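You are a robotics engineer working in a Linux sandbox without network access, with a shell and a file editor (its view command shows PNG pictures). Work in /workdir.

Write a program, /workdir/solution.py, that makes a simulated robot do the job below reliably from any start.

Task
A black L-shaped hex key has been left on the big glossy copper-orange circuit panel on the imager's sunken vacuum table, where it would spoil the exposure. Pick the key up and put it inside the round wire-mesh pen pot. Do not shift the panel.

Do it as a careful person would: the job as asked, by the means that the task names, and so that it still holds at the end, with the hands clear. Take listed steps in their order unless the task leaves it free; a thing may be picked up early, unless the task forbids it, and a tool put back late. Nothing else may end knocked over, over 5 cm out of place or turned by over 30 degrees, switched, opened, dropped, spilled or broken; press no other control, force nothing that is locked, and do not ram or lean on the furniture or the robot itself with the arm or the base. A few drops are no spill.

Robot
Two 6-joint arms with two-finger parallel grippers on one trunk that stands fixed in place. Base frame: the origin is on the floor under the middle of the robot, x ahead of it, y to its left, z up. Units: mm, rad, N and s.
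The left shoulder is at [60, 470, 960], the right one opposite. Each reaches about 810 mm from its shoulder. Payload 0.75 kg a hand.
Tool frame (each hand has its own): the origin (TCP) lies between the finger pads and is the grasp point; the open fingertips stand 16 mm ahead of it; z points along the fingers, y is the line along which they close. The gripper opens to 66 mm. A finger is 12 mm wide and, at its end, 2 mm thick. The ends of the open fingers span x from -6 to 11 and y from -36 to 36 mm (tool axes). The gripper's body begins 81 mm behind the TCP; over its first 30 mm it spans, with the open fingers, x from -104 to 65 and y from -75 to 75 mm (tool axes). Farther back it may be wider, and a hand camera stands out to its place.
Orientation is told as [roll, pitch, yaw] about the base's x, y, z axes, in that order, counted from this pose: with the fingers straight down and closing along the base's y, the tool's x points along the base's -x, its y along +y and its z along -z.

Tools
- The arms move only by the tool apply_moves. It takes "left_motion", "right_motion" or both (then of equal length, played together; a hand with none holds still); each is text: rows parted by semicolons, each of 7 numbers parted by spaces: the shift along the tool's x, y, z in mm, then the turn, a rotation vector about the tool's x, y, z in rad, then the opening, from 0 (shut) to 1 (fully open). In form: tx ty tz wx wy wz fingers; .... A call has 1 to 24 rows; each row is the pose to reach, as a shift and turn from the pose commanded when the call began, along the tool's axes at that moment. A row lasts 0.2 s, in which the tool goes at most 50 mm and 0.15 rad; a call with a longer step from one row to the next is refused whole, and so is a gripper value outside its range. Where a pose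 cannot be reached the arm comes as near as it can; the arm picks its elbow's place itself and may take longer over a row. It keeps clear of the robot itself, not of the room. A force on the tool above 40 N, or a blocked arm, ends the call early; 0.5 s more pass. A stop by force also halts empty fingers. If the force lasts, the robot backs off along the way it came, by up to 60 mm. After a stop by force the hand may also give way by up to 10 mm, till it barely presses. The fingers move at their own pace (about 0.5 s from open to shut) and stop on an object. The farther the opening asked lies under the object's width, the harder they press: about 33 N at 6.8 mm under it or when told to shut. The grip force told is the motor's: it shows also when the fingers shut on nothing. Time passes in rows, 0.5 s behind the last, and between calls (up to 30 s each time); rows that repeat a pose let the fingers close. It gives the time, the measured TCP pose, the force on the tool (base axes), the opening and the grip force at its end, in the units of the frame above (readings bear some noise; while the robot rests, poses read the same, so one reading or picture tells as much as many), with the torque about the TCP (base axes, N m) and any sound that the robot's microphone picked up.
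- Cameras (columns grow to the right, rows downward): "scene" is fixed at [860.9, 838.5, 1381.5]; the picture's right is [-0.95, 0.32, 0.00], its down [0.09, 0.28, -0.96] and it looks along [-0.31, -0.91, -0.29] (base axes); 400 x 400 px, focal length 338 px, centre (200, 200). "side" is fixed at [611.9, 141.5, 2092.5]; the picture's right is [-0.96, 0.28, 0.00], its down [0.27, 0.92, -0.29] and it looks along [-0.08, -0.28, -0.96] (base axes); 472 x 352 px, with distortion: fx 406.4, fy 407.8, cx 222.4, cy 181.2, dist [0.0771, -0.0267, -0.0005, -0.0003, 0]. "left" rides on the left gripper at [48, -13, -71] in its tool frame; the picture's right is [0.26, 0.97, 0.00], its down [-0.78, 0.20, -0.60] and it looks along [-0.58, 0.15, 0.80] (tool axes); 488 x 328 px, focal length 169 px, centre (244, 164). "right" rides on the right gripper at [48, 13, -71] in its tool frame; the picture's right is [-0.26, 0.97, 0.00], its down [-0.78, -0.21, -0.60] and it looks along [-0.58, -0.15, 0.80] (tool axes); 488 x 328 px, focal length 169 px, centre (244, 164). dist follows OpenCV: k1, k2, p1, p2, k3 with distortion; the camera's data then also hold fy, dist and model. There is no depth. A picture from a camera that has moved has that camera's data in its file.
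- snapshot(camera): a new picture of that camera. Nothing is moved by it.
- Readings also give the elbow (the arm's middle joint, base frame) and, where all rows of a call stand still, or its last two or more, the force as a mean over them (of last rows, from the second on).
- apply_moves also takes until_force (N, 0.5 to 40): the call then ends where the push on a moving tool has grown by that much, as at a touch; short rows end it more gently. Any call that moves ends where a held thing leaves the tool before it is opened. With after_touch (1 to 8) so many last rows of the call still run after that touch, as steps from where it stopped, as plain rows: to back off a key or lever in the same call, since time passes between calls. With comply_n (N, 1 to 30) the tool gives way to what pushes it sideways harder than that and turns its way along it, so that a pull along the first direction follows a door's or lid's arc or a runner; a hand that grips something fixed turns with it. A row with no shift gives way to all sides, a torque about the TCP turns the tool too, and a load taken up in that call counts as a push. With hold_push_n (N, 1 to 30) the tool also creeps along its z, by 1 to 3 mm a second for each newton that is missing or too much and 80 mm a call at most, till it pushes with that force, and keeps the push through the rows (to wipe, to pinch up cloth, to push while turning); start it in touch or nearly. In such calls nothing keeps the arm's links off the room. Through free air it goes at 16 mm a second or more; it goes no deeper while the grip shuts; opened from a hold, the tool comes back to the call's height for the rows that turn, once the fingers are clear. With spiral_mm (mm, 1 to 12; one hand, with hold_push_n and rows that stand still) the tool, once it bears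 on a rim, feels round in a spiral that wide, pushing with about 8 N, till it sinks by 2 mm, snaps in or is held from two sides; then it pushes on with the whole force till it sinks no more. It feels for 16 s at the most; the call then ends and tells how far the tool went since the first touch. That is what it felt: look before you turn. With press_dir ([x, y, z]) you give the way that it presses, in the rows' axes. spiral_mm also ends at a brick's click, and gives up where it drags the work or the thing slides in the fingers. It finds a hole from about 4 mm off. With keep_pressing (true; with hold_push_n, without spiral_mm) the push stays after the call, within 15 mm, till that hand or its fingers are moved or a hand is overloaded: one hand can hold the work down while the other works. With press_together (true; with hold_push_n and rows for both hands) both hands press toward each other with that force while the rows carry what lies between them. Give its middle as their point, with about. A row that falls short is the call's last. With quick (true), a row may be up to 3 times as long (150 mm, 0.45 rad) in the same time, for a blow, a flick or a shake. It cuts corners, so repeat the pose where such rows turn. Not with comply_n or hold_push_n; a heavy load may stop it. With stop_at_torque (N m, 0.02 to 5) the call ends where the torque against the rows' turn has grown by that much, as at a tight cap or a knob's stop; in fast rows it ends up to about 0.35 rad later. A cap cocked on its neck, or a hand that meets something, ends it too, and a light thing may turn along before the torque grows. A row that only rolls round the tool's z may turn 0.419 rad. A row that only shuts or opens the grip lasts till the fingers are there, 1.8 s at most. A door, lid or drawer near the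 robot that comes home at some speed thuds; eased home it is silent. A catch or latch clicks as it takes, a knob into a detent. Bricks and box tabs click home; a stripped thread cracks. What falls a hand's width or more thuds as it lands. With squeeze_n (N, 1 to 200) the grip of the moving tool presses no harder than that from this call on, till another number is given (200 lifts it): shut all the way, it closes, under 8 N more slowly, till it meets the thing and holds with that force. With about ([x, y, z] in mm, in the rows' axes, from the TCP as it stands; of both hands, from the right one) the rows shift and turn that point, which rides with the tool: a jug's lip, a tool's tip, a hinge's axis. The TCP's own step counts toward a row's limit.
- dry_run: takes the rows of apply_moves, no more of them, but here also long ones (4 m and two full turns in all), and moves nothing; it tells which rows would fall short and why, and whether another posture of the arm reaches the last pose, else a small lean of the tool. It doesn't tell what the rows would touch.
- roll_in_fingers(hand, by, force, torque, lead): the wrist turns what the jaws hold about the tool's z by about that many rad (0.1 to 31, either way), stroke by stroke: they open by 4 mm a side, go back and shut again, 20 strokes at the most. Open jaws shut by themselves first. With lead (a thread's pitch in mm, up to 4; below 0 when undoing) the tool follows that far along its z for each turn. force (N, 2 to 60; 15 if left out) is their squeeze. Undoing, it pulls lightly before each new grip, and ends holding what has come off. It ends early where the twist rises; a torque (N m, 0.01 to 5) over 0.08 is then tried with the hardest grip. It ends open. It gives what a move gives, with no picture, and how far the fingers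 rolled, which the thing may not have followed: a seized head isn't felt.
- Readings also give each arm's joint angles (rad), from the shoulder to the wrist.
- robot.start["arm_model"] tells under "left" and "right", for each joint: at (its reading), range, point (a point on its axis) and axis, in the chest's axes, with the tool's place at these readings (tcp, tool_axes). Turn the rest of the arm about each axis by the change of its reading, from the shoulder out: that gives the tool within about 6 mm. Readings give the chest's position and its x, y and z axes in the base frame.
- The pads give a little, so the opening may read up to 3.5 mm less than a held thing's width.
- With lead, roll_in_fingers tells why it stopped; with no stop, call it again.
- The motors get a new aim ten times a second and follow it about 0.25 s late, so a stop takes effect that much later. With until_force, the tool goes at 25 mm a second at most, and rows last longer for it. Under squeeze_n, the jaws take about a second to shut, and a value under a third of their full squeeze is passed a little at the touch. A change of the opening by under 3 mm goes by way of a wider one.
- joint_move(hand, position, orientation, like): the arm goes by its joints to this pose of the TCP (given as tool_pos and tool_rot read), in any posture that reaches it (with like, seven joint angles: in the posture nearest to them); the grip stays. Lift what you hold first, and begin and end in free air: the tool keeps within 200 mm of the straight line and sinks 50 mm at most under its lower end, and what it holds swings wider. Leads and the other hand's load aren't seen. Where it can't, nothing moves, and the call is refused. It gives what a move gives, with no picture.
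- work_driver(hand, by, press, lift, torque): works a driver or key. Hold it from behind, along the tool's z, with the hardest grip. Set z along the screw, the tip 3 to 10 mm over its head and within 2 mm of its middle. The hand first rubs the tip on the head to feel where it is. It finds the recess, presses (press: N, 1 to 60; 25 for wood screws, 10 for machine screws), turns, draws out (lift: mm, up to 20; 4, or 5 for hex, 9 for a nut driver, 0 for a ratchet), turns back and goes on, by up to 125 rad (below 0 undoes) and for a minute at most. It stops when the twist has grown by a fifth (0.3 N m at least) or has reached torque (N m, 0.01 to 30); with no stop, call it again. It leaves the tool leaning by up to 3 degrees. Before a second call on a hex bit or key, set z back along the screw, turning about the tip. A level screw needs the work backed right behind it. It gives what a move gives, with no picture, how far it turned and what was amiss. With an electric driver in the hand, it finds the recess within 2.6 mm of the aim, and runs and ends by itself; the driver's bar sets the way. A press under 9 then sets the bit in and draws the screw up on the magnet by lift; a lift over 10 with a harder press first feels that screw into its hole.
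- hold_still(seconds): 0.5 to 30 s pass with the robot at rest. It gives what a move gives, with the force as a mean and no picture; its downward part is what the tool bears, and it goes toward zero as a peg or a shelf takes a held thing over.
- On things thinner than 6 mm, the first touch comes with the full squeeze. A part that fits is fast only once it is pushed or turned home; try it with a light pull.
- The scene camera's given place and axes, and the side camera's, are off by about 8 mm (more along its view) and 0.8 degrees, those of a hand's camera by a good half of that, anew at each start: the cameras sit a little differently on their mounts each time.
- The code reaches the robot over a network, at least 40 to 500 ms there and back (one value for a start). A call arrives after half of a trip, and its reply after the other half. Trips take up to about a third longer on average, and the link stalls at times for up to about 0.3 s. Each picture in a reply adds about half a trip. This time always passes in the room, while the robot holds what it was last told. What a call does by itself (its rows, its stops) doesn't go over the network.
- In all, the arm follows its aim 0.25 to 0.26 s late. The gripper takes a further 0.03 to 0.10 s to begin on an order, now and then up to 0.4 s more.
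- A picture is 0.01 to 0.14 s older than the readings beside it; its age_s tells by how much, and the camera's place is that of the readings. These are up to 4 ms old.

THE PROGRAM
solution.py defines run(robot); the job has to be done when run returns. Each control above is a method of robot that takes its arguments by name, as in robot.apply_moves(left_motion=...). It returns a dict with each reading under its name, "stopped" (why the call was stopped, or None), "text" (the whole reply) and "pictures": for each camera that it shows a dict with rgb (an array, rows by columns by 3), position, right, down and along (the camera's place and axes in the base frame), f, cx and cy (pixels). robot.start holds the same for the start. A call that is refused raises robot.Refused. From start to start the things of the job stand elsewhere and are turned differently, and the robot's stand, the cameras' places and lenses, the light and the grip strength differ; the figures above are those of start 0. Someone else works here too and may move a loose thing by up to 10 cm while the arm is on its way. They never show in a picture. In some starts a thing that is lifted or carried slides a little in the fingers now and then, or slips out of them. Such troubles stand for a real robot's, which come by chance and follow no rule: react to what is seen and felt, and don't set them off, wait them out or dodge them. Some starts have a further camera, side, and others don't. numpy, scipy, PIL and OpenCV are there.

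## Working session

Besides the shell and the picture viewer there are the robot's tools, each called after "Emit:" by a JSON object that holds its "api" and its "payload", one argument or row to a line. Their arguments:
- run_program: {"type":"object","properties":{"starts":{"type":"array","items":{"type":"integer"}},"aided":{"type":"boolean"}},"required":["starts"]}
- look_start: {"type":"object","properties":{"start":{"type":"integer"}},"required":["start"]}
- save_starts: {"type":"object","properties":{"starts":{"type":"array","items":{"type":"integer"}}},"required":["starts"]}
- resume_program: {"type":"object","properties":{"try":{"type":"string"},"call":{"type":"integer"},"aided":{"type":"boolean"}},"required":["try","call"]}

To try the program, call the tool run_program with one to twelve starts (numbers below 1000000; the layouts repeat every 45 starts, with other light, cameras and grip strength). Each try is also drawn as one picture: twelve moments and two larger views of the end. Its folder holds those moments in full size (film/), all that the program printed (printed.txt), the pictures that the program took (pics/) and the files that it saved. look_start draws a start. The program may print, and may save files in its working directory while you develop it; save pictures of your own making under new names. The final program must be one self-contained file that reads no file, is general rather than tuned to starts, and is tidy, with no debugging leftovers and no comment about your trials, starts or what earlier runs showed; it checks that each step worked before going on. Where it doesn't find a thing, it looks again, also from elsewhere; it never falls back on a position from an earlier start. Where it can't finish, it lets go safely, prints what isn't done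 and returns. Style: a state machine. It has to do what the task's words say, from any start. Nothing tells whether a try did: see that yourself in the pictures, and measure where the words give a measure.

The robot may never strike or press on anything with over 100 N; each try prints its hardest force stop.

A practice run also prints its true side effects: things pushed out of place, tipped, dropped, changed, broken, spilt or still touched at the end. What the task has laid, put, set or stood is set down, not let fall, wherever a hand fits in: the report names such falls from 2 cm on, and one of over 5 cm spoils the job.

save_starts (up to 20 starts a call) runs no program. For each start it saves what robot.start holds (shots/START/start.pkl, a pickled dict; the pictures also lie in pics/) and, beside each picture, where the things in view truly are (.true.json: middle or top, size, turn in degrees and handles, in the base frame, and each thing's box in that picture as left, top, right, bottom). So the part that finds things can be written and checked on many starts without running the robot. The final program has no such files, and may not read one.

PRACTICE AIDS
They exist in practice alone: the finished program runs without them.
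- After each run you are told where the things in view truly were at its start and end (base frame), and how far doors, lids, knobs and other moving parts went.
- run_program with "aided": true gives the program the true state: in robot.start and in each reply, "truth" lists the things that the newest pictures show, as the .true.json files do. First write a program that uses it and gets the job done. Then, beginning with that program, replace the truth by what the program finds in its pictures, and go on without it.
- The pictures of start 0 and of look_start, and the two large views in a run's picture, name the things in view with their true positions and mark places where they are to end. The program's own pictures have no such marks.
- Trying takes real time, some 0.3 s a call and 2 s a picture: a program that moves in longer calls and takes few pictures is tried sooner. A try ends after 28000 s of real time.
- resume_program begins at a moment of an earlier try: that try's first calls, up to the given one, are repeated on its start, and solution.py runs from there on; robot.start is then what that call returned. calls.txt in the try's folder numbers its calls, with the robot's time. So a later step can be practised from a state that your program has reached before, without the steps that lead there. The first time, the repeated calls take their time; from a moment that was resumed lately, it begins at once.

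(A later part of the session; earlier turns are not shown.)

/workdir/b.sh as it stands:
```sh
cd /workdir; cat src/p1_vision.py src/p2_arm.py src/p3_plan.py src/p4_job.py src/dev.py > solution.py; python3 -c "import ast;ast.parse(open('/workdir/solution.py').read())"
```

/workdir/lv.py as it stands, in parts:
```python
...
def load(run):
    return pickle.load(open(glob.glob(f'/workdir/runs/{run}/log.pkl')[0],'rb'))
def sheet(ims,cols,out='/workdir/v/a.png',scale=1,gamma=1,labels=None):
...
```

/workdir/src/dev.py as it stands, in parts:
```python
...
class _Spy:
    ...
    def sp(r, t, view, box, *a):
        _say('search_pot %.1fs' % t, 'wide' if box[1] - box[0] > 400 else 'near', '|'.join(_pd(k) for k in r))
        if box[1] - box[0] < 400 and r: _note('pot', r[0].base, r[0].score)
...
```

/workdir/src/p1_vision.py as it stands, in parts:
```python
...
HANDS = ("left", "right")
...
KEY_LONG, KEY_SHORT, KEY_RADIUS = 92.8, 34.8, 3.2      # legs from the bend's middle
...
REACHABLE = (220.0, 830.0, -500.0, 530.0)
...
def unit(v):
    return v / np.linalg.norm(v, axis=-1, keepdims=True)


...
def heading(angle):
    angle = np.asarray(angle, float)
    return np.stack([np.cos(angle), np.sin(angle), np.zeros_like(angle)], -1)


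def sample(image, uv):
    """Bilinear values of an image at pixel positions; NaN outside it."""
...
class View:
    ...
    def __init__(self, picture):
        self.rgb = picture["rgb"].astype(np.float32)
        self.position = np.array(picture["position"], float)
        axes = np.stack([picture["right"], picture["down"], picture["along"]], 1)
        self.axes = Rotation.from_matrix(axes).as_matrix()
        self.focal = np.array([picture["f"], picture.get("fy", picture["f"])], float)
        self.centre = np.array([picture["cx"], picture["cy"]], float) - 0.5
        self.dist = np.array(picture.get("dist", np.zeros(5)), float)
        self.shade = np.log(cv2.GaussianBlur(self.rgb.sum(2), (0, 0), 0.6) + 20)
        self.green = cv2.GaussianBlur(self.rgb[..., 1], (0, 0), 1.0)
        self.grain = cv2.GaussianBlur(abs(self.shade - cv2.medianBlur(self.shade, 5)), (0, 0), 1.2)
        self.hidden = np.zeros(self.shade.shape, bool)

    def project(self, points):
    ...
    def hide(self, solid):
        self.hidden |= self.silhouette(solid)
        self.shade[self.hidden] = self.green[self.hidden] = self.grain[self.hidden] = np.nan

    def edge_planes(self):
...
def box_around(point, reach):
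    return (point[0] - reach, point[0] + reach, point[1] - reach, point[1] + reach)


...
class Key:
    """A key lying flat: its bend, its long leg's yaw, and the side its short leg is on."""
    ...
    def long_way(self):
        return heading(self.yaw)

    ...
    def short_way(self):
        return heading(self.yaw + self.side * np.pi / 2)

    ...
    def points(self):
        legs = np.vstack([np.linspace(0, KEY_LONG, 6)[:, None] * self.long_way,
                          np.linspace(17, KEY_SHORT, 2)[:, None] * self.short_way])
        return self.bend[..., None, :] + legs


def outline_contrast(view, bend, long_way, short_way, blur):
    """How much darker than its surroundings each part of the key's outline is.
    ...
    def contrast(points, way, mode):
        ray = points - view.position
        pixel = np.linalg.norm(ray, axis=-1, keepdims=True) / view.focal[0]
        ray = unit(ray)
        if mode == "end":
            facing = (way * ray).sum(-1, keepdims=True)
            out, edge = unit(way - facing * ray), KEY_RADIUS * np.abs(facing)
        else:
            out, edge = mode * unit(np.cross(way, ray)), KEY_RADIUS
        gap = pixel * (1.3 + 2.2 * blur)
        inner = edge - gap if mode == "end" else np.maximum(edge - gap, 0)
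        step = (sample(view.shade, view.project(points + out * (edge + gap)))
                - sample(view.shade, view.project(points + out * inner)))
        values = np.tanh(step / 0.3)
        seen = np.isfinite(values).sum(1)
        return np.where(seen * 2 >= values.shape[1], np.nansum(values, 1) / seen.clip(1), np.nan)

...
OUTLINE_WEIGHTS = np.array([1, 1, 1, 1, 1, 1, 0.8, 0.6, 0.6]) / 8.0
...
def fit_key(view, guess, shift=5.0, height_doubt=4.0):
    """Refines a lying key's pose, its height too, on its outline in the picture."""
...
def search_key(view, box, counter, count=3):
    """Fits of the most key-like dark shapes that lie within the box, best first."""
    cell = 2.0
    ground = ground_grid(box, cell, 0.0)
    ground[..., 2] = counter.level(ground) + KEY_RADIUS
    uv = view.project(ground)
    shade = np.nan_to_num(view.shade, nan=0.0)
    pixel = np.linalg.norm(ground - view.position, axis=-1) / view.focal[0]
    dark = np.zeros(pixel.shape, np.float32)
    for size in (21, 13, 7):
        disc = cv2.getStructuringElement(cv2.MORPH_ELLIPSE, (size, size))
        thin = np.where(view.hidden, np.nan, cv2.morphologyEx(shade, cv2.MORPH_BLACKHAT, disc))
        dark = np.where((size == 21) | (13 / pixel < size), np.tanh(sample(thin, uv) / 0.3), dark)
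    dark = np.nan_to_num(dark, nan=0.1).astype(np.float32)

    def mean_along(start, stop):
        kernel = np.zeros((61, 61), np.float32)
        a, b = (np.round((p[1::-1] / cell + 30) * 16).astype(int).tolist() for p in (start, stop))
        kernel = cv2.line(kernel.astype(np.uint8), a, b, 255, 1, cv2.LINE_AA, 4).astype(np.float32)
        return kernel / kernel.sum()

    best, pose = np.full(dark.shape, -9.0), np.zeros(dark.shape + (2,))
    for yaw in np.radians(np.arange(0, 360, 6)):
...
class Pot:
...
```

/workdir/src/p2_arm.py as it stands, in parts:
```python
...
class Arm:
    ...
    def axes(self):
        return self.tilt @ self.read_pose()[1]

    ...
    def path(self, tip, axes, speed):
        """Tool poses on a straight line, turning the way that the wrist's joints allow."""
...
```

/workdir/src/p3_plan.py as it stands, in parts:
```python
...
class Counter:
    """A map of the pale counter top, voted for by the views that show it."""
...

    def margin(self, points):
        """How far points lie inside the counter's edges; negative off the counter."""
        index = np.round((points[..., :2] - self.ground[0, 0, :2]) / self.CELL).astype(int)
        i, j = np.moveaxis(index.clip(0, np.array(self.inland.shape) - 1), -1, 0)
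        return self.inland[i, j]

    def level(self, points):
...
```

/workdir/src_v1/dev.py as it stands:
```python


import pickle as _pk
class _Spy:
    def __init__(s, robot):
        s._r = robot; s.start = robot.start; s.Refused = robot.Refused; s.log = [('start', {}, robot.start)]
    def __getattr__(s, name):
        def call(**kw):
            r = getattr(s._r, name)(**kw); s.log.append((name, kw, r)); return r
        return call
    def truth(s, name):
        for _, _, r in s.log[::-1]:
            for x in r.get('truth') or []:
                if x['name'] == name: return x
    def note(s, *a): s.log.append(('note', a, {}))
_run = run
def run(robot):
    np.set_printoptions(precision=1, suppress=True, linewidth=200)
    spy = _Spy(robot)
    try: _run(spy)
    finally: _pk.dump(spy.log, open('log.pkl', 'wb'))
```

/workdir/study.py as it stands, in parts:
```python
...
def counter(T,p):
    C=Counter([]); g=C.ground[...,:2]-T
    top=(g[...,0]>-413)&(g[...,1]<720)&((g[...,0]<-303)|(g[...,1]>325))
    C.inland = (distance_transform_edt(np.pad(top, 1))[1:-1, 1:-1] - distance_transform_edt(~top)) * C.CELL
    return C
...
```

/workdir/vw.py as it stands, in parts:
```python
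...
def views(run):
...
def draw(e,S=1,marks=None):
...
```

Emit:
{"api": "run_program", "payload": {
  "starts": [45,48,50,55,56,61,63,64,66,68,71,74],
  "aided": true
}}

```text
start 45: the program ran to its end; ended at 40 s after 38 calls; force stops 0; side effects: none; picture: runs/008_start45/film.png
truly, at the start (base frame, mm): large hex key middle [650.0, -130.0, 877.0], turned -90.0 degrees; pen pot middle [495.0, 189.0, 949.0], turned -92.0 degrees; circuit panel middle [794.0, -260.0, 873.0], turned -90.0 degrees; cordless mouse middle [448.0, -770.0, 920.0], turned -96.0 degrees; hard mouse mat middle [455.0, -797.0, 901.0], turned -89.0 degrees; vacuum switch middle [350.0, -720.0, 801.0], turned to 0.0 degrees (shut 0.0, open 90.0); imager start button middle [353.0, -820.0, 800.0], slid to -0.0 (shut 0.0, open 4.0)
truly, at the end (base frame, mm): large hex key middle [650.0, -130.0, 877.0], turned -90.0 degrees; pen pot middle [495.0, 189.0, 949.0], turned -92.0 degrees; circuit panel middle [794.0, -260.0, 873.0], turned -90.0 degrees; cordless mouse middle [448.0, -770.0, 920.0], turned -96.0 degrees; hard mouse mat middle [455.0, -797.0, 901.0], turned -89.0 degrees; vacuum switch middle [350.0, -720.0, 801.0], turned to 0.0 degrees (shut 0.0, open 90.0)
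truly, parts that move: vacuum switch turns from 0 (shut) to 90 (open) degrees: 0 at the start, 0 to 0 on the way, 0 at the end; imager start button slides from 0 (shut) to 4 (open) mm: -0 at the start, -0 to -0 on the way, -0 at the end; vacuum table slides from 0 (shut) to 760 (open) mm: 0 at the start, 0 to 0 on the way, 0 at the end

start 48: the program ran to its end; ended at 43 s after 37 calls; force stops 0; side effects: none; picture: runs/008_start48/film.png
truly, at the start (base frame, mm): large hex key middle [662.0, -130.0, 877.0], turned -90.0 degrees; pen pot middle [494.0, 104.0, 949.0], turned 87.0 degrees; circuit panel middle [806.0, -260.0, 873.0], turned -90.0 degrees; cordless mouse middle [448.0, -770.0, 920.0], turned -96.0 degrees; vacuum switch middle [350.0, -720.0, 801.0], turned to 0.0 degrees (shut 0.0, open 90.0); hard mouse mat middle [456.0, -797.0, 901.0], turned -89.0 degrees
truly, at the end (base frame, mm): large hex key middle [662.0, -130.0, 877.0], turned -90.0 degrees; pen pot middle [494.0, 104.0, 949.0], turned 87.0 degrees; circuit panel middle [806.0, -260.0, 873.0], turned -90.0 degrees; cordless mouse middle [448.0, -770.0, 920.0], turned -96.0 degrees; hard mouse mat middle [456.0, -797.0, 901.0], turned -89.0 degrees; vacuum switch middle [350.0, -720.0, 801.0], turned to 0.0 degrees (shut 0.0, open 90.0)
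truly, parts that move: vacuum switch turns from 0 (shut) to 90 (open) degrees: 0 at the start, 0 to 0 on the way, 0 at the end; vacuum table slides from 0 (shut) to 760 (open) mm: 0 at the start, 0 to 0 on the way, 0 at the end

start 50: the program ran to its end; ended at 49 s after 35 calls; force stops 0; side effects: none; picture: runs/008_start50/film.png
truly, at the start (base frame, mm): large hex key middle [551.0, -130.0, 878.0], turned -90.0 degrees; pen pot middle [508.0, 82.0, 950.0], turned -97.0 degrees; circuit panel middle [695.0, -260.0, 874.0], turned -90.0 degrees
truly, at the end (base frame, mm): large hex key middle [551.0, -130.0, 878.0], turned -90.0 degrees; pen pot middle [508.0, 82.0, 950.0], turned -97.0 degrees; circuit panel middle [695.0, -260.0, 874.0], turned -90.0 degrees; cordless mouse middle [398.0, -770.0, 920.0], turned -96.0 degrees; hard mouse mat middle [405.0, -797.0, 901.0], turned -89.0 degrees; vacuum switch middle [300.0, -720.0, 801.0], turned to 0.0 degrees (shut 0.0, open 90.0)
truly, parts that move: vacuum switch turns from 0 (shut) to 90 (open) degrees: 0 at the start, 0 to 0 on the way, 0 at the end; vacuum table slides from 0 (shut) to 760 (open) mm: 0 at the start, 0 to 0 on the way, 0 at the end

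start 55: the program ran to its end; ended at 43 s after 39 calls; force stops 0; side effects: none; picture: runs/008_start55/film.png
truly, at the start (base frame, mm): large hex key middle [647.0, -180.0, 878.0], turned -90.0 degrees; pen pot middle [629.0, 181.0, 949.0], turned -68.0 degrees; circuit panel middle [791.0, -310.0, 874.0], turned -90.0 degrees; cordless mouse middle [498.0, -770.0, 920.0], turned -96.0 degrees; vacuum switch middle [400.0, -720.0, 801.0], turned to 0.0 degrees (shut 0.0, open 90.0)
truly, at the end (base frame, mm): large hex key middle [647.0, -180.0, 878.0], turned -90.0 degrees; pen pot middle [629.0, 181.0, 949.0], turned -68.0 degrees; circuit panel middle [791.0, -310.0, 874.0], turned -90.0 degrees; cordless mouse middle [498.0, -770.0, 920.0], turned -96.0 degrees
truly, parts that move: vacuum switch turns from 0 (shut) to 90 (open) degrees: 0 at the start, 0 to 0 on the way, 0 at the end; emergency stop slides from 0 (shut) to 8 (open) mm: 0 at the start, 0 to 0 on the way, 0 at the end; vacuum table slides from 0 (shut) to 760 (open) mm: 0 at the start, 0 to 0 on the way, 0 at the end

start 56: the program ran to its end; ended at 50 s after 37 calls; force stops 0; side effects: none; picture: runs/008_start56/film.png
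truly, at the start (base frame, mm): large hex key middle [497.0, -214.0, 878.0], turned -90.0 degrees; pen pot middle [340.0, 215.0, 949.0], turned -96.0 degrees; circuit panel middle [641.0, -344.0, 874.0], turned -90.0 degrees
truly, at the end (base frame, mm): large hex key middle [497.0, -214.0, 878.0], turned -90.0 degrees; pen pot middle [340.0, 215.0, 949.0], turned -96.0 degrees; circuit panel middle [641.0, -344.0, 874.0], turned -90.0 degrees; cordless mouse middle [348.0, -770.0, 920.0], turned -96.0 degrees; hard mouse mat middle [356.0, -797.0, 901.0], turned -89.0 degrees
truly, parts that move: vacuum switch turns from 0 (shut) to 90 (open) degrees: 0 at the start, 0 to 0 on the way, 0 at the end; vacuum table slides from 0 (shut) to 760 (open) mm: 0 at the start, 0 to 0 on the way, 0 at the end

start 61: the program ran to its end; ended at 51 s after 35 calls; force stops 0; side effects: none; picture: runs/008_start61/film.png
truly, at the start (base frame, mm): large hex key middle [680.0, -130.0, 877.0], turned -90.0 degrees; pen pot middle [575.0, 175.0, 949.0], turned -48.0 degrees; circuit panel middle [824.0, -260.0, 873.0], turned -90.0 degrees; cordless mouse middle [448.0, -770.0, 920.0], turned -96.0 degrees; hard mouse mat middle [456.0, -797.0, 901.0], turned -89.0 degrees; vacuum switch middle [350.0, -720.0, 801.0], turned to 0.0 degrees (shut 0.0, open 90.0); imager start button middle [353.0, -820.0, 800.0], slid to -0.0 (shut 0.0, open 4.0)
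truly, at the end (base frame, mm): large hex key middle [680.0, -130.0, 877.0], turned -90.0 degrees; pen pot middle [575.0, 175.0, 949.0], turned -48.0 degrees; circuit panel middle [824.0, -260.0, 873.0], turned -90.0 degrees; cordless mouse middle [448.0, -770.0, 920.0], turned -96.0 degrees; hard mouse mat middle [456.0, -797.0, 901.0], turned -89.0 degrees
truly, parts that move: vacuum switch turns from 0 (shut) to 90 (open) degrees: 0 at the start, 0 to 0 on the way, 0 at the end; imager start button slides from 0 (shut) to 4 (open) mm: -0 at the start, -0 to -0 on the way, -0 at the end; vacuum table slides from 0 (shut) to 760 (open) mm: 0 at the start, 0 to 0 on the way, 0 at the end

start 63: the program ran to its end; ended at 51 s after 37 calls; force stops 0; side effects: none; picture: runs/008_start63/film.png
truly, at the start (base frame, mm): large hex key middle [597.0, -193.0, 878.0], turned -90.0 degrees; pen pot middle [415.0, 89.0, 949.0], turned -122.0 degrees; circuit panel middle [741.0, -323.0, 874.0], turned -90.0 degrees
truly, at the end (base frame, mm): large hex key middle [597.0, -193.0, 878.0], turned -90.0 degrees; pen pot middle [415.0, 89.0, 949.0], turned -122.0 degrees; circuit panel middle [741.0, -323.0, 874.0], turned -90.0 degrees; cordless mouse middle [448.0, -770.0, 920.0], turned -96.0 degrees
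truly, parts that move: vacuum switch turns from 0 (shut) to 90 (open) degrees: 0 at the start, 0 to 0 on the way, 0 at the end; vacuum table slides from 0 (shut) to 760 (open) mm: 0 at the start, 0 to 0 on the way, 0 at the end

start 64: the program ran to its end; ended at 45 s after 37 calls; force stops 0; side effects: none; picture: runs/008_start64/film.png
truly, at the start (base frame, mm): large hex key middle [675.0, -130.0, 877.0], turned -90.0 degrees; pen pot middle [412.0, 160.0, 949.0], turned -37.0 degrees; circuit panel middle [819.0, -260.0, 873.0], turned -90.0 degrees; panel cleaner switch middle [-81.0, 630.0, 1008.0], turned to 0.0 degrees (shut 0.0, open 60.0)
truly, at the end (base frame, mm): large hex key middle [675.0, -130.0, 877.0], turned -90.0 degrees; pen pot middle [412.0, 160.0, 949.0], turned -37.0 degrees; circuit panel middle [819.0, -260.0, 873.0], turned -90.0 degrees; cordless mouse middle [448.0, -770.0, 920.0], turned -96.0 degrees; hard mouse mat middle [455.0, -797.0, 901.0], turned -89.0 degrees; vacuum switch middle [350.0, -720.0, 801.0], turned to 0.0 degrees (shut 0.0, open 90.0)
truly, parts that move: panel cleaner switch turns from 0 (shut) to 60 (open) degrees: 0 at the start, 0 to 0 on the way, 0 at the end; vacuum switch turns from 0 (shut) to 90 (open) degrees: 0 at the start, 0 to 0 on the way, 0 at the end; vacuum table slides from 0 (shut) to 760 (open) mm: 0 at the start, 0 to 0 on the way, 0 at the end

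start 66: the program ran to its end; ended at 37 s after 36 calls; force stops 0; side effects: none; picture: runs/008_start66/film.png
truly, at the start (base frame, mm): large hex key middle [645.0, -80.0, 877.0], turned -90.0 degrees; pen pot middle [450.0, 327.0, 949.0], turned 55.0 degrees; circuit panel middle [789.0, -210.0, 873.0], turned -90.0 degrees; cordless mouse middle [448.0, -720.0, 920.0], turned -96.0 degrees; hard mouse mat middle [456.0, -747.0, 901.0], turned -89.0 degrees; vacuum switch middle [350.0, -670.0, 801.0], turned to 0.0 degrees (shut 0.0, open 90.0)
truly, at the end (base frame, mm): large hex key middle [645.0, -80.0, 877.0], turned -90.0 degrees; pen pot middle [450.0, 327.0, 949.0], turned 55.0 degrees; circuit panel middle [789.0, -210.0, 873.0], turned -90.0 degrees; cordless mouse middle [448.0, -720.0, 920.0], turned -96.0 degrees; hard mouse mat middle [456.0, -747.0, 901.0], turned -89.0 degrees; vacuum switch middle [350.0, -670.0, 801.0], turned to 0.0 degrees (shut 0.0, open 90.0)
truly, parts that move: vacuum switch turns from 0 (shut) to 90 (open) degrees: 0 at the start, 0 to 0 on the way, 0 at the end; vacuum table slides from 0 (shut) to 760 (open) mm: 0 at the start, 0 to 0 on the way, 0 at the end

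start 68: the program ran to its end; ended at 46 s after 40 calls; force stops 0; side effects: none; picture: runs/008_start68/film.png
truly, at the start (base frame, mm): large hex key middle [685.0, -130.0, 877.0], turned -90.0 degrees; pen pot middle [506.0, 82.0, 950.0], turned 144.0 degrees; circuit panel middle [829.0, -260.0, 873.0], turned -90.0 degrees
truly, at the end (base frame, mm): large hex key middle [685.0, -130.0, 877.0], turned -90.0 degrees; pen pot middle [506.0, 82.0, 950.0], turned 144.0 degrees; circuit panel middle [829.0, -260.0, 873.0], turned -90.0 degrees; cordless mouse middle [448.0, -770.0, 920.0], turned -96.0 degrees; hard mouse mat middle [455.0, -797.0, 901.0], turned -89.0 degrees; vacuum switch middle [350.0, -720.0, 801.0], turned to 0.0 degrees (shut 0.0, open 90.0)
truly, parts that move: vacuum table slides from 0 (shut) to 760 (open) mm: 0 at the start, 0 to 0 on the way, 0 at the end; vacuum switch turns from 0 (shut) to 90 (open) degrees: 0 at the start, 0 to 0 on the way, 0 at the end

start 71: the program ran to its end; ended at 54 s after 38 calls; force stops 0; side effects: none; picture: runs/008_start71/film.png
truly, at the start (base frame, mm): large hex key middle [497.0, 5.0, 878.0], turned -90.0 degrees; pen pot middle [479.0, 403.0, 949.0], turned 111.0 degrees; circuit panel middle [641.0, -125.0, 874.0], turned -90.0 degrees; cordless mouse middle [348.0, -570.0, 920.0], turned -96.0 degrees; hard mouse mat middle [356.0, -597.0, 901.0], turned -89.0 degrees; vacuum switch middle [250.0, -520.0, 801.0], turned to 0.0 degrees (shut 0.0, open 90.0)
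truly, at the end (base frame, mm): large hex key middle [497.0, 5.0, 878.0], turned -90.0 degrees; pen pot middle [479.0, 403.0, 949.0], turned 111.0 degrees; circuit panel middle [641.0, -125.0, 874.0], turned -90.0 degrees; cordless mouse middle [348.0, -570.0, 920.0], turned -96.0 degrees; hard mouse mat middle [356.0, -597.0, 901.0], turned -89.0 degrees; vacuum switch middle [250.0, -520.0, 801.0], turned to 0.0 degrees (shut 0.0, open 90.0)
truly, parts that move: vacuum switch turns from 0 (shut) to 90 (open) degrees: 0 at the start, 0 to 0 on the way, 0 at the end; vacuum table slides from 0 (shut) to 760 (open) mm: 0 at the start, 0 to 0 on the way, 0 at the end

start 74: the program ran to its end; ended at 52 s after 36 calls; force stops 0; side effects: none; picture: runs/008_start74/film.png
truly, at the start (base frame, mm): large hex key middle [622.0, -80.0, 877.0], turned -90.0 degrees; pen pot middle [441.0, 152.0, 949.0], turned -57.0 degrees; circuit panel middle [766.0, -210.0, 873.0], turned -90.0 degrees; cordless mouse middle [398.0, -720.0, 920.0], turned -96.0 degrees; hard mouse mat middle [406.0, -747.0, 901.0], turned -89.0 degrees; vacuum switch middle [300.0, -670.0, 801.0], turned to 0.0 degrees (shut 0.0, open 90.0)
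truly, at the end (base frame, mm): large hex key middle [622.0, -80.0, 877.0], turned -90.0 degrees; pen pot middle [441.0, 152.0, 949.0], turned -57.0 degrees; circuit panel middle [766.0, -210.0, 873.0], turned -90.0 degrees; cordless mouse middle [398.0, -720.0, 920.0], turned -96.0 degrees; hard mouse mat middle [406.0, -747.0, 901.0], turned -89.0 degrees; vacuum switch middle [300.0, -670.0, 801.0], turned to 0.0 degrees (shut 0.0, open 90.0)
truly, parts that move: vacuum switch turns from 0 (shut) to 90 (open) degrees: 0 at the start, 0 to 0 on the way, 0 at the end; vacuum table slides from 0 (shut) to 760 (open) mm: 0 at the start, 0 to 0 on the way, 0 at the end
```

```bash
cd /workdir && python3 - <<'EOF'
s=open('src/p1_vision.py').read()
s=s.replace('''    dark = np.nan_to_num(dark, nan=0.1).astype(np.float32)
''','''    dark = np.where(counter.on_station(ground), np.nan_to_num(dark, nan=0.1), 0).astype(np.float32)
''')
open('src/p1_vision.py','w').write(s)
s=open('src/p3_plan.py').read()
s=s.replace('''        index = np.round((points[..., :2] - self.ground[0, 0, :2]) / self.CELL).astype(int)
        i, j = np.moveaxis(index.clip(0, np.array(self.inland.shape) - 1), -1, 0)
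        return self.inland[i, j]
''','''        return self.inland[self.cells(points)]

    def on_station(self, points):
        """Whether points lie on the counter or in the bed that it encloses."""
        i, j = self.cells(points)
        return (self.inland.max(1)[i] > -8) & (self.inland.max(0)[j] > -8)
''').replace('''    def margin(self, points):''','''    def cells(self, points):
        index = np.round((points[..., :2] - self.ground[0, 0, :2]) / self.CELL).astype(int)
        return tuple(np.moveaxis(index.clip(0, np.array(self.inland.shape) - 1), -1, 0))

    def margin(self, points):''')
open('src/p3_plan.py','w').write(s)
EOF
bash b.sh
cat > ds.py <<'EOF'
import sys,glob,os; from vw import *; import solution as S
def dataset(pats):
    out=[]
    for run in sorted(os.path.basename(p) for pat in pats for p in glob.glob('runs/'+pat)):
        V=views(run); H=[e for e in V if 'tip' in e]
        tr=V[-1]['truth']; pot=S.Pot(np.array(tr['pen pot']['centre'])-[0,0,49.])
        ov=[e['v'] for e in H if e['kind']=='sview'] or [e['v'] for e in H[:4]]
        C=S.Counter(ov,pot); C0=S.Counter(ov)
        for e in V:
            e['C']=C; e['C0']=C0; e['pot']=pot; e['over']=any(e['v'] is o for o in ov); e['key']=e['truth'].get('large hex key') or [x for x in V if 'large hex key' in x['truth']][0]['truth']['large hex key']
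        out+=V
    return out
def kcentre(k): return k.bend+k.long_way*44.8+k.short_way*15.8
EOF
cat > k1.py <<'EOF'
from ds import *
import pickle; from multiprocessing import Pool
D=[e for e in dataset(['006*','007*','008*']) if e['cam'] in HANDS and 'tip' in e and e['key']['tilt']<2 and e['key']['centre'][2]<906 and e['width']>20]
def one(i):
    e=D[i]; v=e['v']; c=np.array(e['key']['centre'])
    look=v.position+v.axes[:,2]*0; 
    uv=v.project(c); vis=np.isfinite(sample(v.shade,v.project(c+np.array([[0,0,0],[-16,-44,0],[-16,44,0],[16,-44,0]])))).mean()
    box=REACHABLE if e['over'] else box_around(c if vis>0.5 else e['pot'].base,200)
    return i,vis,S.search_key(v,box,e['C'],8)
if __name__=='__main__':
    with Pool(2) as P: R=P.map(one,range(len(D)))
    pickle.dump(R,open('k1.pkl','wb'))
    ims=[]
    for e in D:
        if e['over'] and e['run'][:3]=='008' and (not ims or last!=e['run']): last=e['run']; C=e['C']; ims.append(cv2.resize((((C.inland>0)*150+C.on_station(C.ground)*80).astype('uint8'))[::-1,::-1],None,fx=1,fy=1))
    sheet(ims,6)
EOF
export OMP_NUM_THREADS=1; time timeout 570 python3 k1.py
```

```text
real	3m43.983s
user	7m13.817s
sys	0m1.794s
```

View /workdir/v/a.png

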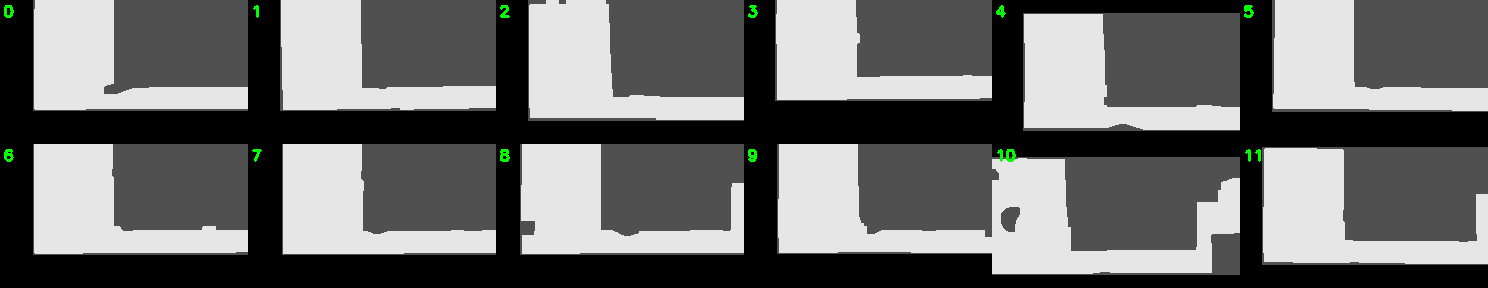

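```bash
cd /workdir && cat > k2.py <<'EOF'
from k1 import *
R=pickle.load(open('k1.pkl','rb'))
np.set_printoptions(precision=2,suppress=True,linewidth=170)
def label(e,k):
    t=e['key']; d=np.linalg.norm((kcentre(k)-t['centre'])[:2]); dy=abs((np.degrees(k.yaw)-t['yaw']+90)%180-90)
    if d<22 and dy<9 and (k.side==-1 or e['run'][:3]=='006'and e['t']>100): return 1
    return 0 if d>75 else -1
def ridge(v,p0,way,a,b,off,n=6):
    pts=p0+way*np.linspace(a,b,n)[:,None]; ray=pts-v.position; pix=np.linalg.norm(ray,axis=1,keepdims=True)/v.focal[0]; out=unit(np.cross(way,ray))
    mid=sample(v.shade,v.project(pts))
    return np.array([np.nan_to_num(np.tanh((sample(v.shade,v.project(pts+s*out*(KEY_RADIUS+off*pix)))-mid)/0.3)).mean() for s in(-1,1)])
def feats(e,k):
    v=e['v']; parts=outline_contrast(v,k.bend[None],k.long_way[None],k.short_way[None],0.)[0]
    ph=[ridge(v,k.bend,w,a,a+25,1.5).min() for w,a in((k.long_way,KEY_LONG+9),(-k.long_way,12),(k.short_way,KEY_SHORT+9),(-k.short_way,12))]
    pts=k.bend+k.long_way*np.linspace(15,85,8)[:,None]; ray=pts-v.position; out=unit(np.cross(k.long_way,ray)); pix=np.linalg.norm(ray,axis=1,keepdims=True)/v.focal[0]
    prof=[np.array([sample(v.shade,v.project(pts+s*out*(7+pix*(1.5+o)))) for o in range(0,9)]) for s in(-1,1)]
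    cl=[np.nan_to_num(np.abs(np.tanh(np.diff(p,axis=0)/0.2).mean(1))).mean() for p in prof]
    return np.r_[np.nan_to_num(parts,nan=0.1),ph,min(cl),max(cl),np.isnan(parts).sum(),e['C'].margin(k.points()).max(),k.score]
if __name__=='__main__':
  X=[];Y=[];I=[];miss=[]
  for i,vis,ks in R:
    e=D[i]; ls=[label(e,k) for k in ks]
    if vis==1 and 1 not in ls: miss.append((e['run'],e['cam'],round(e['t']),round(np.linalg.norm(e['v'].position-e['key']['centre']))))
    for k,l in zip(ks,ls):
        if l>=0: X.append(feats(e,k));Y.append(l);I.append((i,k))
  X=np.array(X);Y=np.array(Y); print(len(R),sum(v==1 for _,v,_ in R),'missed',miss)
  pickle.dump((X,Y,I),open('k2.pkl','wb'))
  hard=(Y==0)&(X[:,-1]>0.35)
  for name,m in(('true',Y==1),('hard false',hard)):
    print(name,m.sum()); print(np.percentile(X[m],[5,25,50,75,95],axis=0))
EOF
export OMP_NUM_THREADS=1; python3 k2.py
```

```text
253 156 missed [('006_start1', 'right', 39, 219), ('006_start1', 'right', 51, 124), ('006_start1', 'right', 53, 123), ('006_start6', 'right', 31, 143), ('007_start12', 'right', 52, 277), ('007_start6', 'right', 13, 361), ('007_start7', 'left', 72, 458), ('007_start7', 'right', 100, 299)]
true 167
[[   0.17    0.39    0.15    0.27    0.37    0.24    0.1     0.16    0.15   -0.44   -0.72   -0.57   -0.62    0.      0.03    0.   -140.      0.38]
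 [   0.67    0.73    0.77    0.74    0.66    0.6     0.79    0.67    0.78   -0.11   -0.16   -0.11   -0.19    0.02    0.06    0.   -130.      0.59]
 [   0.86    0.89    0.93    0.91    0.87    0.82    0.92    0.9     0.93   -0.02   -0.03   -0.03   -0.04    0.04    0.08    0.   -120.      0.73]
 [   0.95    0.95    0.97    0.96    0.98    0.93    0.97    0.97    0.98    0.     -0.      0.     -0.01    0.05    0.15    0.   -115.      0.89]
 [   1.      0.99    1.      1.      1.      0.99    1.      1.      1.      0.11    0.21    0.03    0.01    0.11    0.3     1.     60.      0.98]]
hard false 830
[[  0.17   0.09   0.14   0.11  -0.09  -0.06   0.01  -0.01  -0.02  -0.91  -0.97  -0.93  -0.58   0.     0.02   0.   -90.5    0.36]
 [  0.59   0.51   0.55   0.54   0.1    0.1    0.19   0.24   0.1   -0.46  -0.3   -0.46  -0.16   0.01   0.12   0.   -30.     0.39]
 [  0.91   0.83   0.88   0.89   0.4    0.37   0.45   0.66   0.48  -0.03  -0.01  -0.13  -0.02   0.09   0.26   0.    -5.     0.44]
 [  0.99   0.97   0.97   0.98   0.81   0.75   0.65   0.89   0.81   0.08   0.     0.     0.     0.25   0.47   1.    30.     0.52]
 [  1.     1.     1.     1.     0.99   0.99   0.92   0.99   1.     0.79   0.27   0.46   0.16   0.48   0.59   3.   170.     0.67]]
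```

```bash
cd /workdir && cat > k3.py <<'EOF'
from k2 import *
ims=[]
for i,vis,ks in R:
    e=D[i]
    if vis==1 and 1 not in [label(e,k) for k in ks]:
        c=np.array(e['key']['centre']); k=min(ks,key=lambda k:np.linalg.norm(kcentre(k)-c))
        yaw=np.radians(e['key']['yaw']+180); g=Key(c-heading(yaw)*44.8-heading(yaw-np.pi/2)*15.8,yaw,-1); f=fit_key(e['v'],g,8,6)
        print(e['run'],round(e['t']),c,e['key']['yaw'],'|',kcentre(k).round(),round(np.degrees(k.yaw)),k.side,round(k.score,2),'| fit',kcentre(f).round(),round(np.degrees(f.yaw)),round(f.score,2))
        u,v=(e['v'].project(c)*3).astype(int); im=np.pad(draw(e,3,[('key',k.bend,k.yaw,k.side)]),((200,200),(200,200),(0,0))); ims.append(im[v+80:v+320,u+20:u+380])
sheet(ims,4)
X,Y,I=pickle.load(open('k2.pkl','rb'))
from scipy.optimize import minimize
P=X[:,:9]; sp=np.sort(P,1)
F={'mean':P.mean(1),'low3':sp[:,:3].mean(1),'low1':sp[:,0],'ph+':X[:,9:13].max(1).clip(0),'ph-':X[:,9:13].min(1),'phabs':np.abs(X[:,9:13]).mean(1),'clmin':X[:,13],'clmax':X[:,14],'nan':X[:,15],'old':X[:,-1],'ends':P[:,6:].mean(1),'short':P[:,4:6].mean(1),'long':P[:,:4].mean(1)}
def lr(names):
    A=np.c_[np.array([F[n] for n in names]).T,np.ones(len(Y))]
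    w=minimize(lambda w:np.logaddexp(0,-(2*Y-1)*(A@w)).sum()+0.01*(w[:-1]**2).sum(),np.zeros(A.shape[1])).x; z=A@w
    print(names,(w/np.abs(w[0])).round(2),'miss',((z<0)&(Y==1)).sum(),'fp',((z>0)&(Y==0)).sum(),'loss %.0f'%np.logaddexp(0,-(2*Y-1)*z).sum())
for n in(['old'],['mean','low3'],['mean','clmax'],['mean','low3','clmax'],['mean','clmax','phabs'],['mean','clmax','ph+','nan'],['ends','short','long','clmax','clmin','ph+','ph-','nan','low1'],['old','clmax','nan']): lr(n)
EOF
export OMP_NUM_THREADS=1; python3 k3.py
```

```text
006_start1 39 [640. -93. 877.] -100.0 | [ 664. -117.  873.] 31 1 0.15 | fit [ 637. -100.  878.] 80 0.53
006_start1 51 [640. -93. 877.] -100.0 | [ 616. -120.  885.] 74 -1 0.31 | fit [ 638. -102.  873.] 82 0.76
006_start1 53 [640. -93. 877.] -100.0 | [ 636. -135.  864.] 352 1 0.46 | fit [ 639. -103.  873.] 80 0.66
006_start6 31 [ 547. -199.  878.] -90.0 | [ 547. -173.  884.] 92 -1 0.39 | fit [ 548. -201.  878.] 90 0.4
007_start12 52 [ 597. -125.  878.] -90.0 | [ 599. -132.  874.] 273 1 0.28 | fit [ 601. -126.  872.] 93 0.4
007_start6 13 [ 547. -199.  878.] -90.0 | [539.  -1. 877.] -4 -1 0.42 | fit [ 547. -202.  878.] 88 0.35
007_start7 72 [ 647. -118.  878.] -90.0 | [ 670. -131.  866.] 16 -1 0.27 | fit [ 644. -100.  879.] 89 0.4
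007_start7 100 [ 647. -118.  878.] -90.0 | [567.   1. 875.] 3 1 0.56 | fit [ 649. -117.  873.] 91 0.65
['old'] [ 1.   -0.72] miss 80 fp 25 loss 279
['mean', 'low3'] [  1.    28.55 -16.3 ] miss 72 fp 24 loss 259
['mean', 'clmax'] [ 1.   -0.62 -0.67] miss 63 fp 24 loss 230
['mean', 'low3', 'clmax'] [ 1.    2.02 -2.44 -1.35] miss 56 fp 18 loss 203
['mean', 'clmax', 'phabs'] [ 1.   -0.55 -0.67 -0.52] miss 46 fp 19 loss 159
['mean', 'clmax', 'ph+', 'nan'] [ 1.   -0.57 -0.38 -0.02 -0.61] miss 51 fp 18 loss 180
['ends', 'short', 'long', 'clmax', 'clmin', 'ph+', 'ph-', 'nan', 'low1'] [ 1.    0.33  0.71 -1.13 -0.54 -0.95  0.59 -0.05  0.25 -0.95] miss 31 fp 13 loss 114
['old', 'clmax', 'nan'] [ 1.   -0.69 -0.01 -0.57] miss 58 fp 22 loss 220
```

View /workdir/v/a.png

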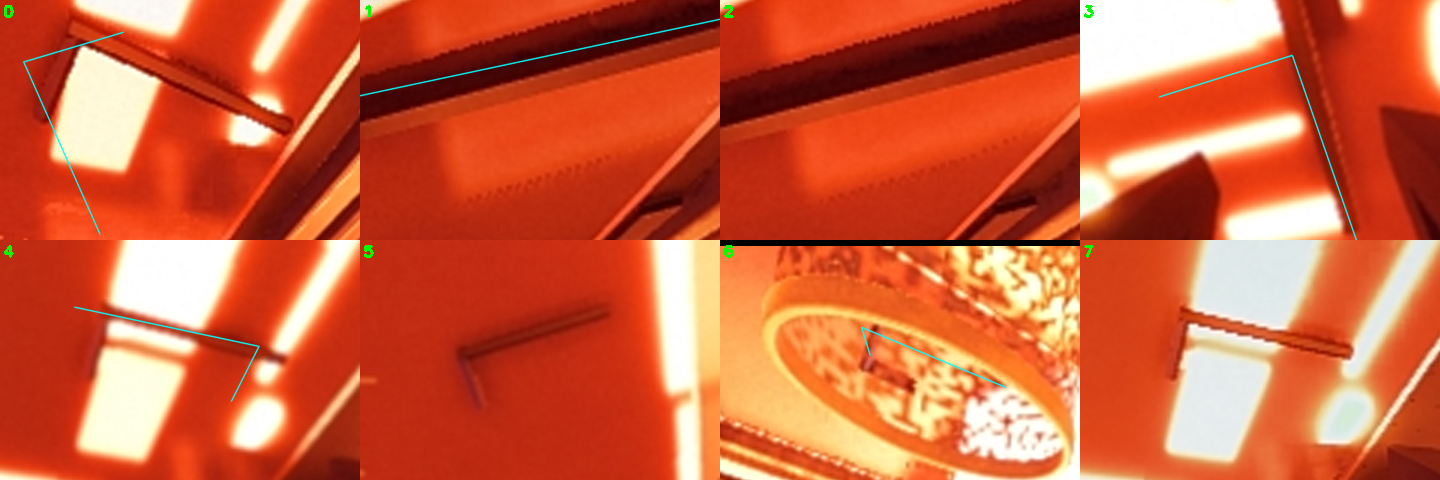

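```bash
cd /workdir && cat > k4.py <<'EOF'
from k2 import *
ims=[]
sel=[i for i,vis,ks in R if vis==1 and (1 not in [label(D[i],k) for k in ks] or max(k.score for k in ks if label(D[i],k)==1)<0.45)]
for i in sel[:14]:
    e=D[i]; c=np.array(e['key']['centre']); u,v=e['v'].project(c).astype(int); h=int(np.clip(70*169/np.linalg.norm(e['v'].position-c),35,100))
    im=np.pad(e['v'].rgb,((200,200),(200,200),(0,0)))[v+200-h:v+200+h,u+200-h:u+200+h]
    for ch in (np.log(im.sum(2)+20)-np.log(785),np.log(im[...,0]+10)-np.log(265)):
        ims.append(cv2.resize((255+ch*150).clip(0,255).astype('uint8'),(170,170),interpolation=cv2.INTER_CUBIC))
sheet(ims,8)
EOF
python3 k4.py
```

```text
(no output)
```

View /workdir/v/a.png

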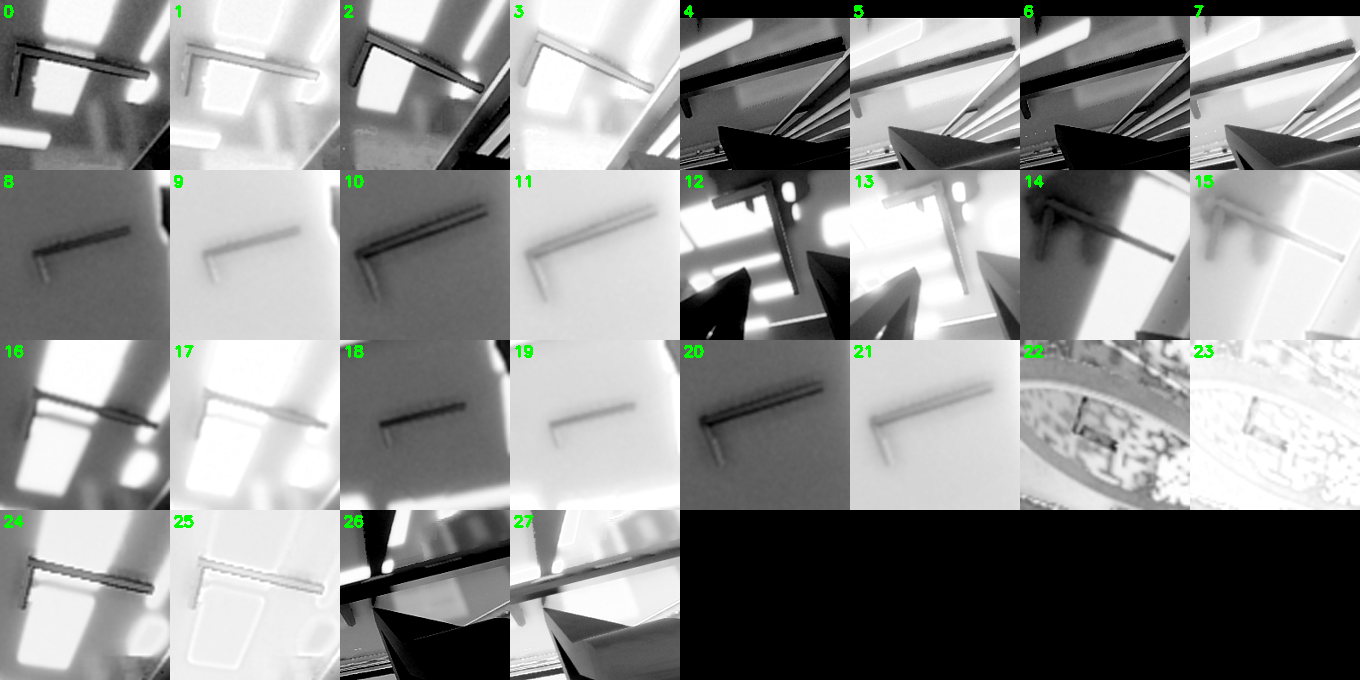

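```bash
cd /workdir && python3 - <<'EOF'
s=open('src/p1_vision.py').read()
s=s.replace('''        self.green = cv2.GaussianBlur''','''        self.red = np.log(cv2.GaussianBlur(self.rgb[..., 0] + 0.1 * self.rgb[..., 1], (0, 0), 0.6) + 20)
        self.green = cv2.GaussianBlur''')
s=s.replace("        self.shade[self.hidden] = self.green[self.hidden] = self.grain[self.hidden] = np.nan\n","        for image in (self.shade, self.red, self.green, self.grain):\n            image[self.hidden] = np.nan\n")
s=s.replace('''        step = (sample(view.shade, view.project(points + out * (edge + gap)))
                - sample(view.shade, view.project(points + out * inner)))
        values = np.tanh(step / 0.3)''','''        step = (sample(view.red, view.project(points + out * (edge + gap)))
                - sample(view.red, view.project(points + out * inner)))
        values = 0.7 * np.tanh(step / 0.08) + 0.3 * np.tanh(step / 0.4)''')
s=s.replace('''    shade = np.nan_to_num(view.shade, nan=0.0)
''','''    red = np.nan_to_num(view.red, nan=0.0)
''').replace("cv2.morphologyEx(shade, cv2.MORPH_BLACKHAT, disc))","cv2.morphologyEx(red, cv2.MORPH_BLACKHAT, disc))").replace("for size in (21, 13, 7):","for size in (35, 21, 13, 7):").replace("np.where((size == 21) | (13 / pixel < size), np.tanh(sample(thin, uv) / 0.3), dark)","np.where((size == 35) | (13 / pixel < size), np.tanh(sample(thin, uv) / 0.15), dark)")
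open('src/p1_vision.py','w').write(s)
s=open('k2.py').read().replace('v.shade','v.red').replace('/0.3)','/0.1)').replace('/0.2)','/0.08)'); open('k2.py','w').write(s)
EOF
bash b.sh; export OMP_NUM_THREADS=1; timeout 570 python3 k1.py; python3 k2.py; python3 k3.py
```

```text
253 156 missed [('006_start1', 'left', 2, 532), ('006_start1', 'right', 39, 219), ('006_start1', 'right', 51, 124), ('006_start1', 'right', 53, 123), ('006_start6', 'right', 31, 143)]
true 169
[[   0.21    0.47    0.45    0.47    0.63    0.6     0.1     0.56    0.53   -0.65   -0.67   -0.56   -0.78    0.      0.02    0.   -140.      0.48]
 [   0.77    0.82    0.83    0.82    0.81    0.78    0.83    0.81    0.85   -0.13   -0.15   -0.2    -0.36    0.02    0.07    0.   -130.      0.7 ]
 [   0.86    0.89    0.9     0.89    0.89    0.86    0.9     0.88    0.91   -0.02   -0.05   -0.03   -0.07    0.05    0.11    0.   -120.      0.83]
 [   0.93    0.93    0.94    0.92    0.93    0.9     0.94    0.93    0.95    0.      0.      0.     -0.01    0.09    0.16    0.   -115.      0.9 ]
 [   0.97    0.97    0.97    0.97    0.97    0.96    0.99    0.97    0.97    0.16    0.25    0.07    0.03    0.13    0.29    1.     60.      0.95]]
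hard false 954
[[   0.21    0.11    0.19    0.15   -0.06   -0.09    0.03    0.05   -0.02   -0.98   -1.     -0.98   -0.67    0.      0.03    0.   -155.      0.36]
 [   0.61    0.57    0.62    0.58    0.1     0.11    0.37    0.37    0.1    -0.62   -0.4    -0.47   -0.21    0.01    0.13    0.    -31.62    0.4 ]
 [   0.88    0.86    0.86    0.86    0.42    0.37    0.6     0.67    0.61   -0.09   -0.01   -0.11   -0.04    0.1     0.32    0.    -10.      0.45]
 [   0.95    0.94    0.94    0.95    0.77    0.75    0.72    0.84    0.81    0.03    0.      0.      0.      0.27    0.53    1.     20.      0.54]
 [   0.98    0.98    0.98    0.98    0.96    0.96    0.86    0.96    0.98    0.92    0.4     0.61    0.18    0.58    0.68    2.    155.      0.71]]
006_start1 2 [ 582. -130.  877.] -90.0 | [ 585. -125.  877.] 100 -1 0.5 | fit [ 588. -129.  873.] 92 0.48
006_start1 39 [640. -93. 877.] -100.0 | [ 664. -114.  873.] 35 1 0.16 | fit [ 637. -100.  879.] 81 0.67
006_start1 51 [640. -93. 877.] -100.0 | [ 634. -134.  865.] 351 1 0.44 | fit [ 645. -104.  869.] 82 0.83
006_start1 53 [640. -93. 877.] -100.0 | [ 631. -132.  867.] 350 1 0.41 | fit [ 641. -104.  873.] 74 0.83
006_start6 31 [ 547. -199.  878.] -90.0 | [ 543. -227.  879.] 261 1 0.29 | fit [ 545. -203.  879.] 87 0.42
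['old'] [ 1.   -0.75] miss 56 fp 33 loss 226
['mean', 'low3'] [-1.    8.58 -4.64] miss 52 fp 29 loss 206
['mean', 'clmax'] [ 1.   -0.54 -0.69] miss 37 fp 30 loss 163
['mean', 'low3', 'clmax'] [ 1.    2.09 -2.51 -1.59] miss 27 fp 23 loss 144
['mean', 'clmax', 'phabs'] [ 1.   -0.44 -0.42 -0.59] miss 25 fp 14 loss 115
['mean', 'clmax', 'ph+', 'nan'] [ 1.   -0.55 -0.25  0.   -0.64] miss 22 fp 13 loss 112
['ends', 'short', 'long', 'clmax', 'clmin', 'ph+', 'ph-', 'nan', 'low1'] [ 1.    0.41  0.54 -0.81 -0.09 -0.54  0.36  0.01  0.06 -1.12] miss 12 fp 9 loss 73
['old', 'clmax', 'nan'] [ 1.   -0.64  0.01 -0.61] miss 39 fp 24 loss 157
```

```bash
cd /workdir && cat > k5.py <<'EOF'
from k2 import *
from scipy.optimize import minimize
X,Y,I=pickle.load(open('k2.pkl','rb'))
G=np.stack(np.meshgrid(np.arange(-30,126,3.),np.arange(-30,66,3.)),-1).reshape(-1,2)
d=np.minimum(np.hypot(G[:,0]-G[:,0].clip(0,KEY_LONG),G[:,1]),np.hypot(G[:,0],G[:,1]-G[:,1].clip(0,KEY_SHORT)))
Z=[]
for i,k in I:
    v=D[i]['v']
    if not hasattr(v,'g2'):
        r=np.log(cv2.GaussianBlur(v.rgb[...,0]+.1*v.rgb[...,1],(0,0),.6)+20).astype('float32')
        v.g1=np.hypot(cv2.Sobel(r,-1,1,0),cv2.Sobel(r,-1,0,1))/8; v.g2=r; v.g1[v.hidden]=np.nan
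    z=[]
    for a,b in((10,20),(10,28)):
        m=(d>a)&(d<b); uv=v.project(k.bend+G[m,:1]*k.long_way+G[m,1:]*k.short_way)
        g=sample(v.g1,uv); r=sample(v.red,uv); ok=np.isfinite(r)&np.isfinite(g)
        if ok.sum()<5: z+=[1,1,1,1]; continue
        core=np.nanmedian(sample(v.red,v.project(k.points())))
        z+=[np.tanh(g[ok]/0.05).mean(),np.tanh(g[ok]/0.15).mean(),np.tanh(np.abs(r[ok]-np.median(r[ok]))/0.3).mean(),np.nan_to_num((r[ok]<core+0.05).mean())]
    Z.append(z)
Z=np.array(Z); P=X[:,:9]; sp=np.sort(P,1)
F={'mean':P@OUTLINE_WEIGHTS,'low3':sp[:,:3].mean(1),'ends':P[:,6:].mean(1),'old':X[:,-1],'phabs':np.abs(X[:,9:13]).mean(1),'clmax':X[:,14]}
F.update({'z%d'%j:Z[:,j] for j in range(8)})
def lr(names):
    A=np.c_[np.array([F[n] for n in names]).T,np.ones(len(Y))]
    w=minimize(lambda w:np.logaddexp(0,-(2*Y-1)*(A@w)).sum()+0.01*(w[:-1]**2).sum(),np.zeros(A.shape[1])).x; z=A@w
    print(names,(w/np.abs(w[0])).round(2),'miss',((z<0)&(Y==1)).sum(),'fp',((z>0)&(Y==0)).sum(),'loss %.0f'%np.logaddexp(0,-(2*Y-1)*z).sum()); return z/abs(w[0])-w[-1]/abs(w[0])
for j in range(8): lr(['old','z%d'%j])
for n in(['old','z6','z7'],['mean','z6','z7'],['old','z4','z7'],['old','z4','z6','z7'],['old','z5','z7','ends']): lr(n)
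s=lr(['old','z6'])
for name,m in(('true',Y==1),('false inner',(Y==0)&(X[:,16]<-55)),('false other',(Y==0)&(X[:,16]>=-55))): print(name,m.sum(),np.sort(s[m])[:14] if name=='true' else np.sort(s[m])[-14:])
e=[e for e in D if e['run']=='006_start1'][0]; print(e['C'].margin(np.array([[640,-140,0],[640,-93,0],[640,-50,0.]])))
EOF
export OMP_NUM_THREADS=1; python3 k5.py 2>&1 | grep -v Warn
```

```text
['old', 'z0'] [ 1.   -0.75 -0.44] miss 34 fp 25 loss 160
['old', 'z1'] [ 1.   -1.53 -0.45] miss 32 fp 13 loss 130
['old', 'z2'] [ 1.   -0.25 -0.67] miss 58 fp 28 loss 219
['old', 'z3'] [ 1.   -1.45 -0.69] miss 44 fp 24 loss 199
['old', 'z4'] [ 1.   -0.91 -0.4 ] miss 32 fp 16 loss 132
['old', 'z5'] [ 1.   -1.59 -0.45] miss 24 fp 11 loss 110
['old', 'z6'] [ 1.   -0.56 -0.55] miss 49 fp 27 loss 192
['old', 'z7'] [ 1.   -1.92 -0.65] miss 36 fp 19 loss 173
['old', 'z6', 'z7'] [ 1.   -0.54 -1.57 -0.48] miss 35 fp 14 loss 155
['mean', 'z6', 'z7'] [ 1.   -0.55 -1.48 -0.56] miss 36 fp 14 loss 167
['old', 'z4', 'z7'] [ 1.   -0.95 -0.85 -0.34] miss 29 fp 15 loss 119
['old', 'z4', 'z6', 'z7'] [ 1.   -0.86 -0.16 -0.82 -0.32] miss 29 fp 16 loss 118
['old', 'z5', 'z7', 'ends'] [ 1.   -3.87 -1.66  1.93 -1.38] miss 20 fp 9 loss 76
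['old', 'z6'] [ 1.   -0.56 -0.55] miss 49 fp 27 loss 192
true 169 [0.19 0.19 0.21 0.22 0.22 0.23 0.26 0.26 0.32 0.33 0.34 0.34 0.36 0.37]
false inner 212 [0.37 0.38 0.38 0.39 0.4  0.4  0.41 0.41 0.42 0.42 0.45 0.45 0.46 0.47]
false other 1418 [0.58 0.58 0.59 0.59 0.59 0.59 0.59 0.59 0.6  0.61 0.61 0.63 0.63 0.7 ]
[-190. -145. -100.]
```

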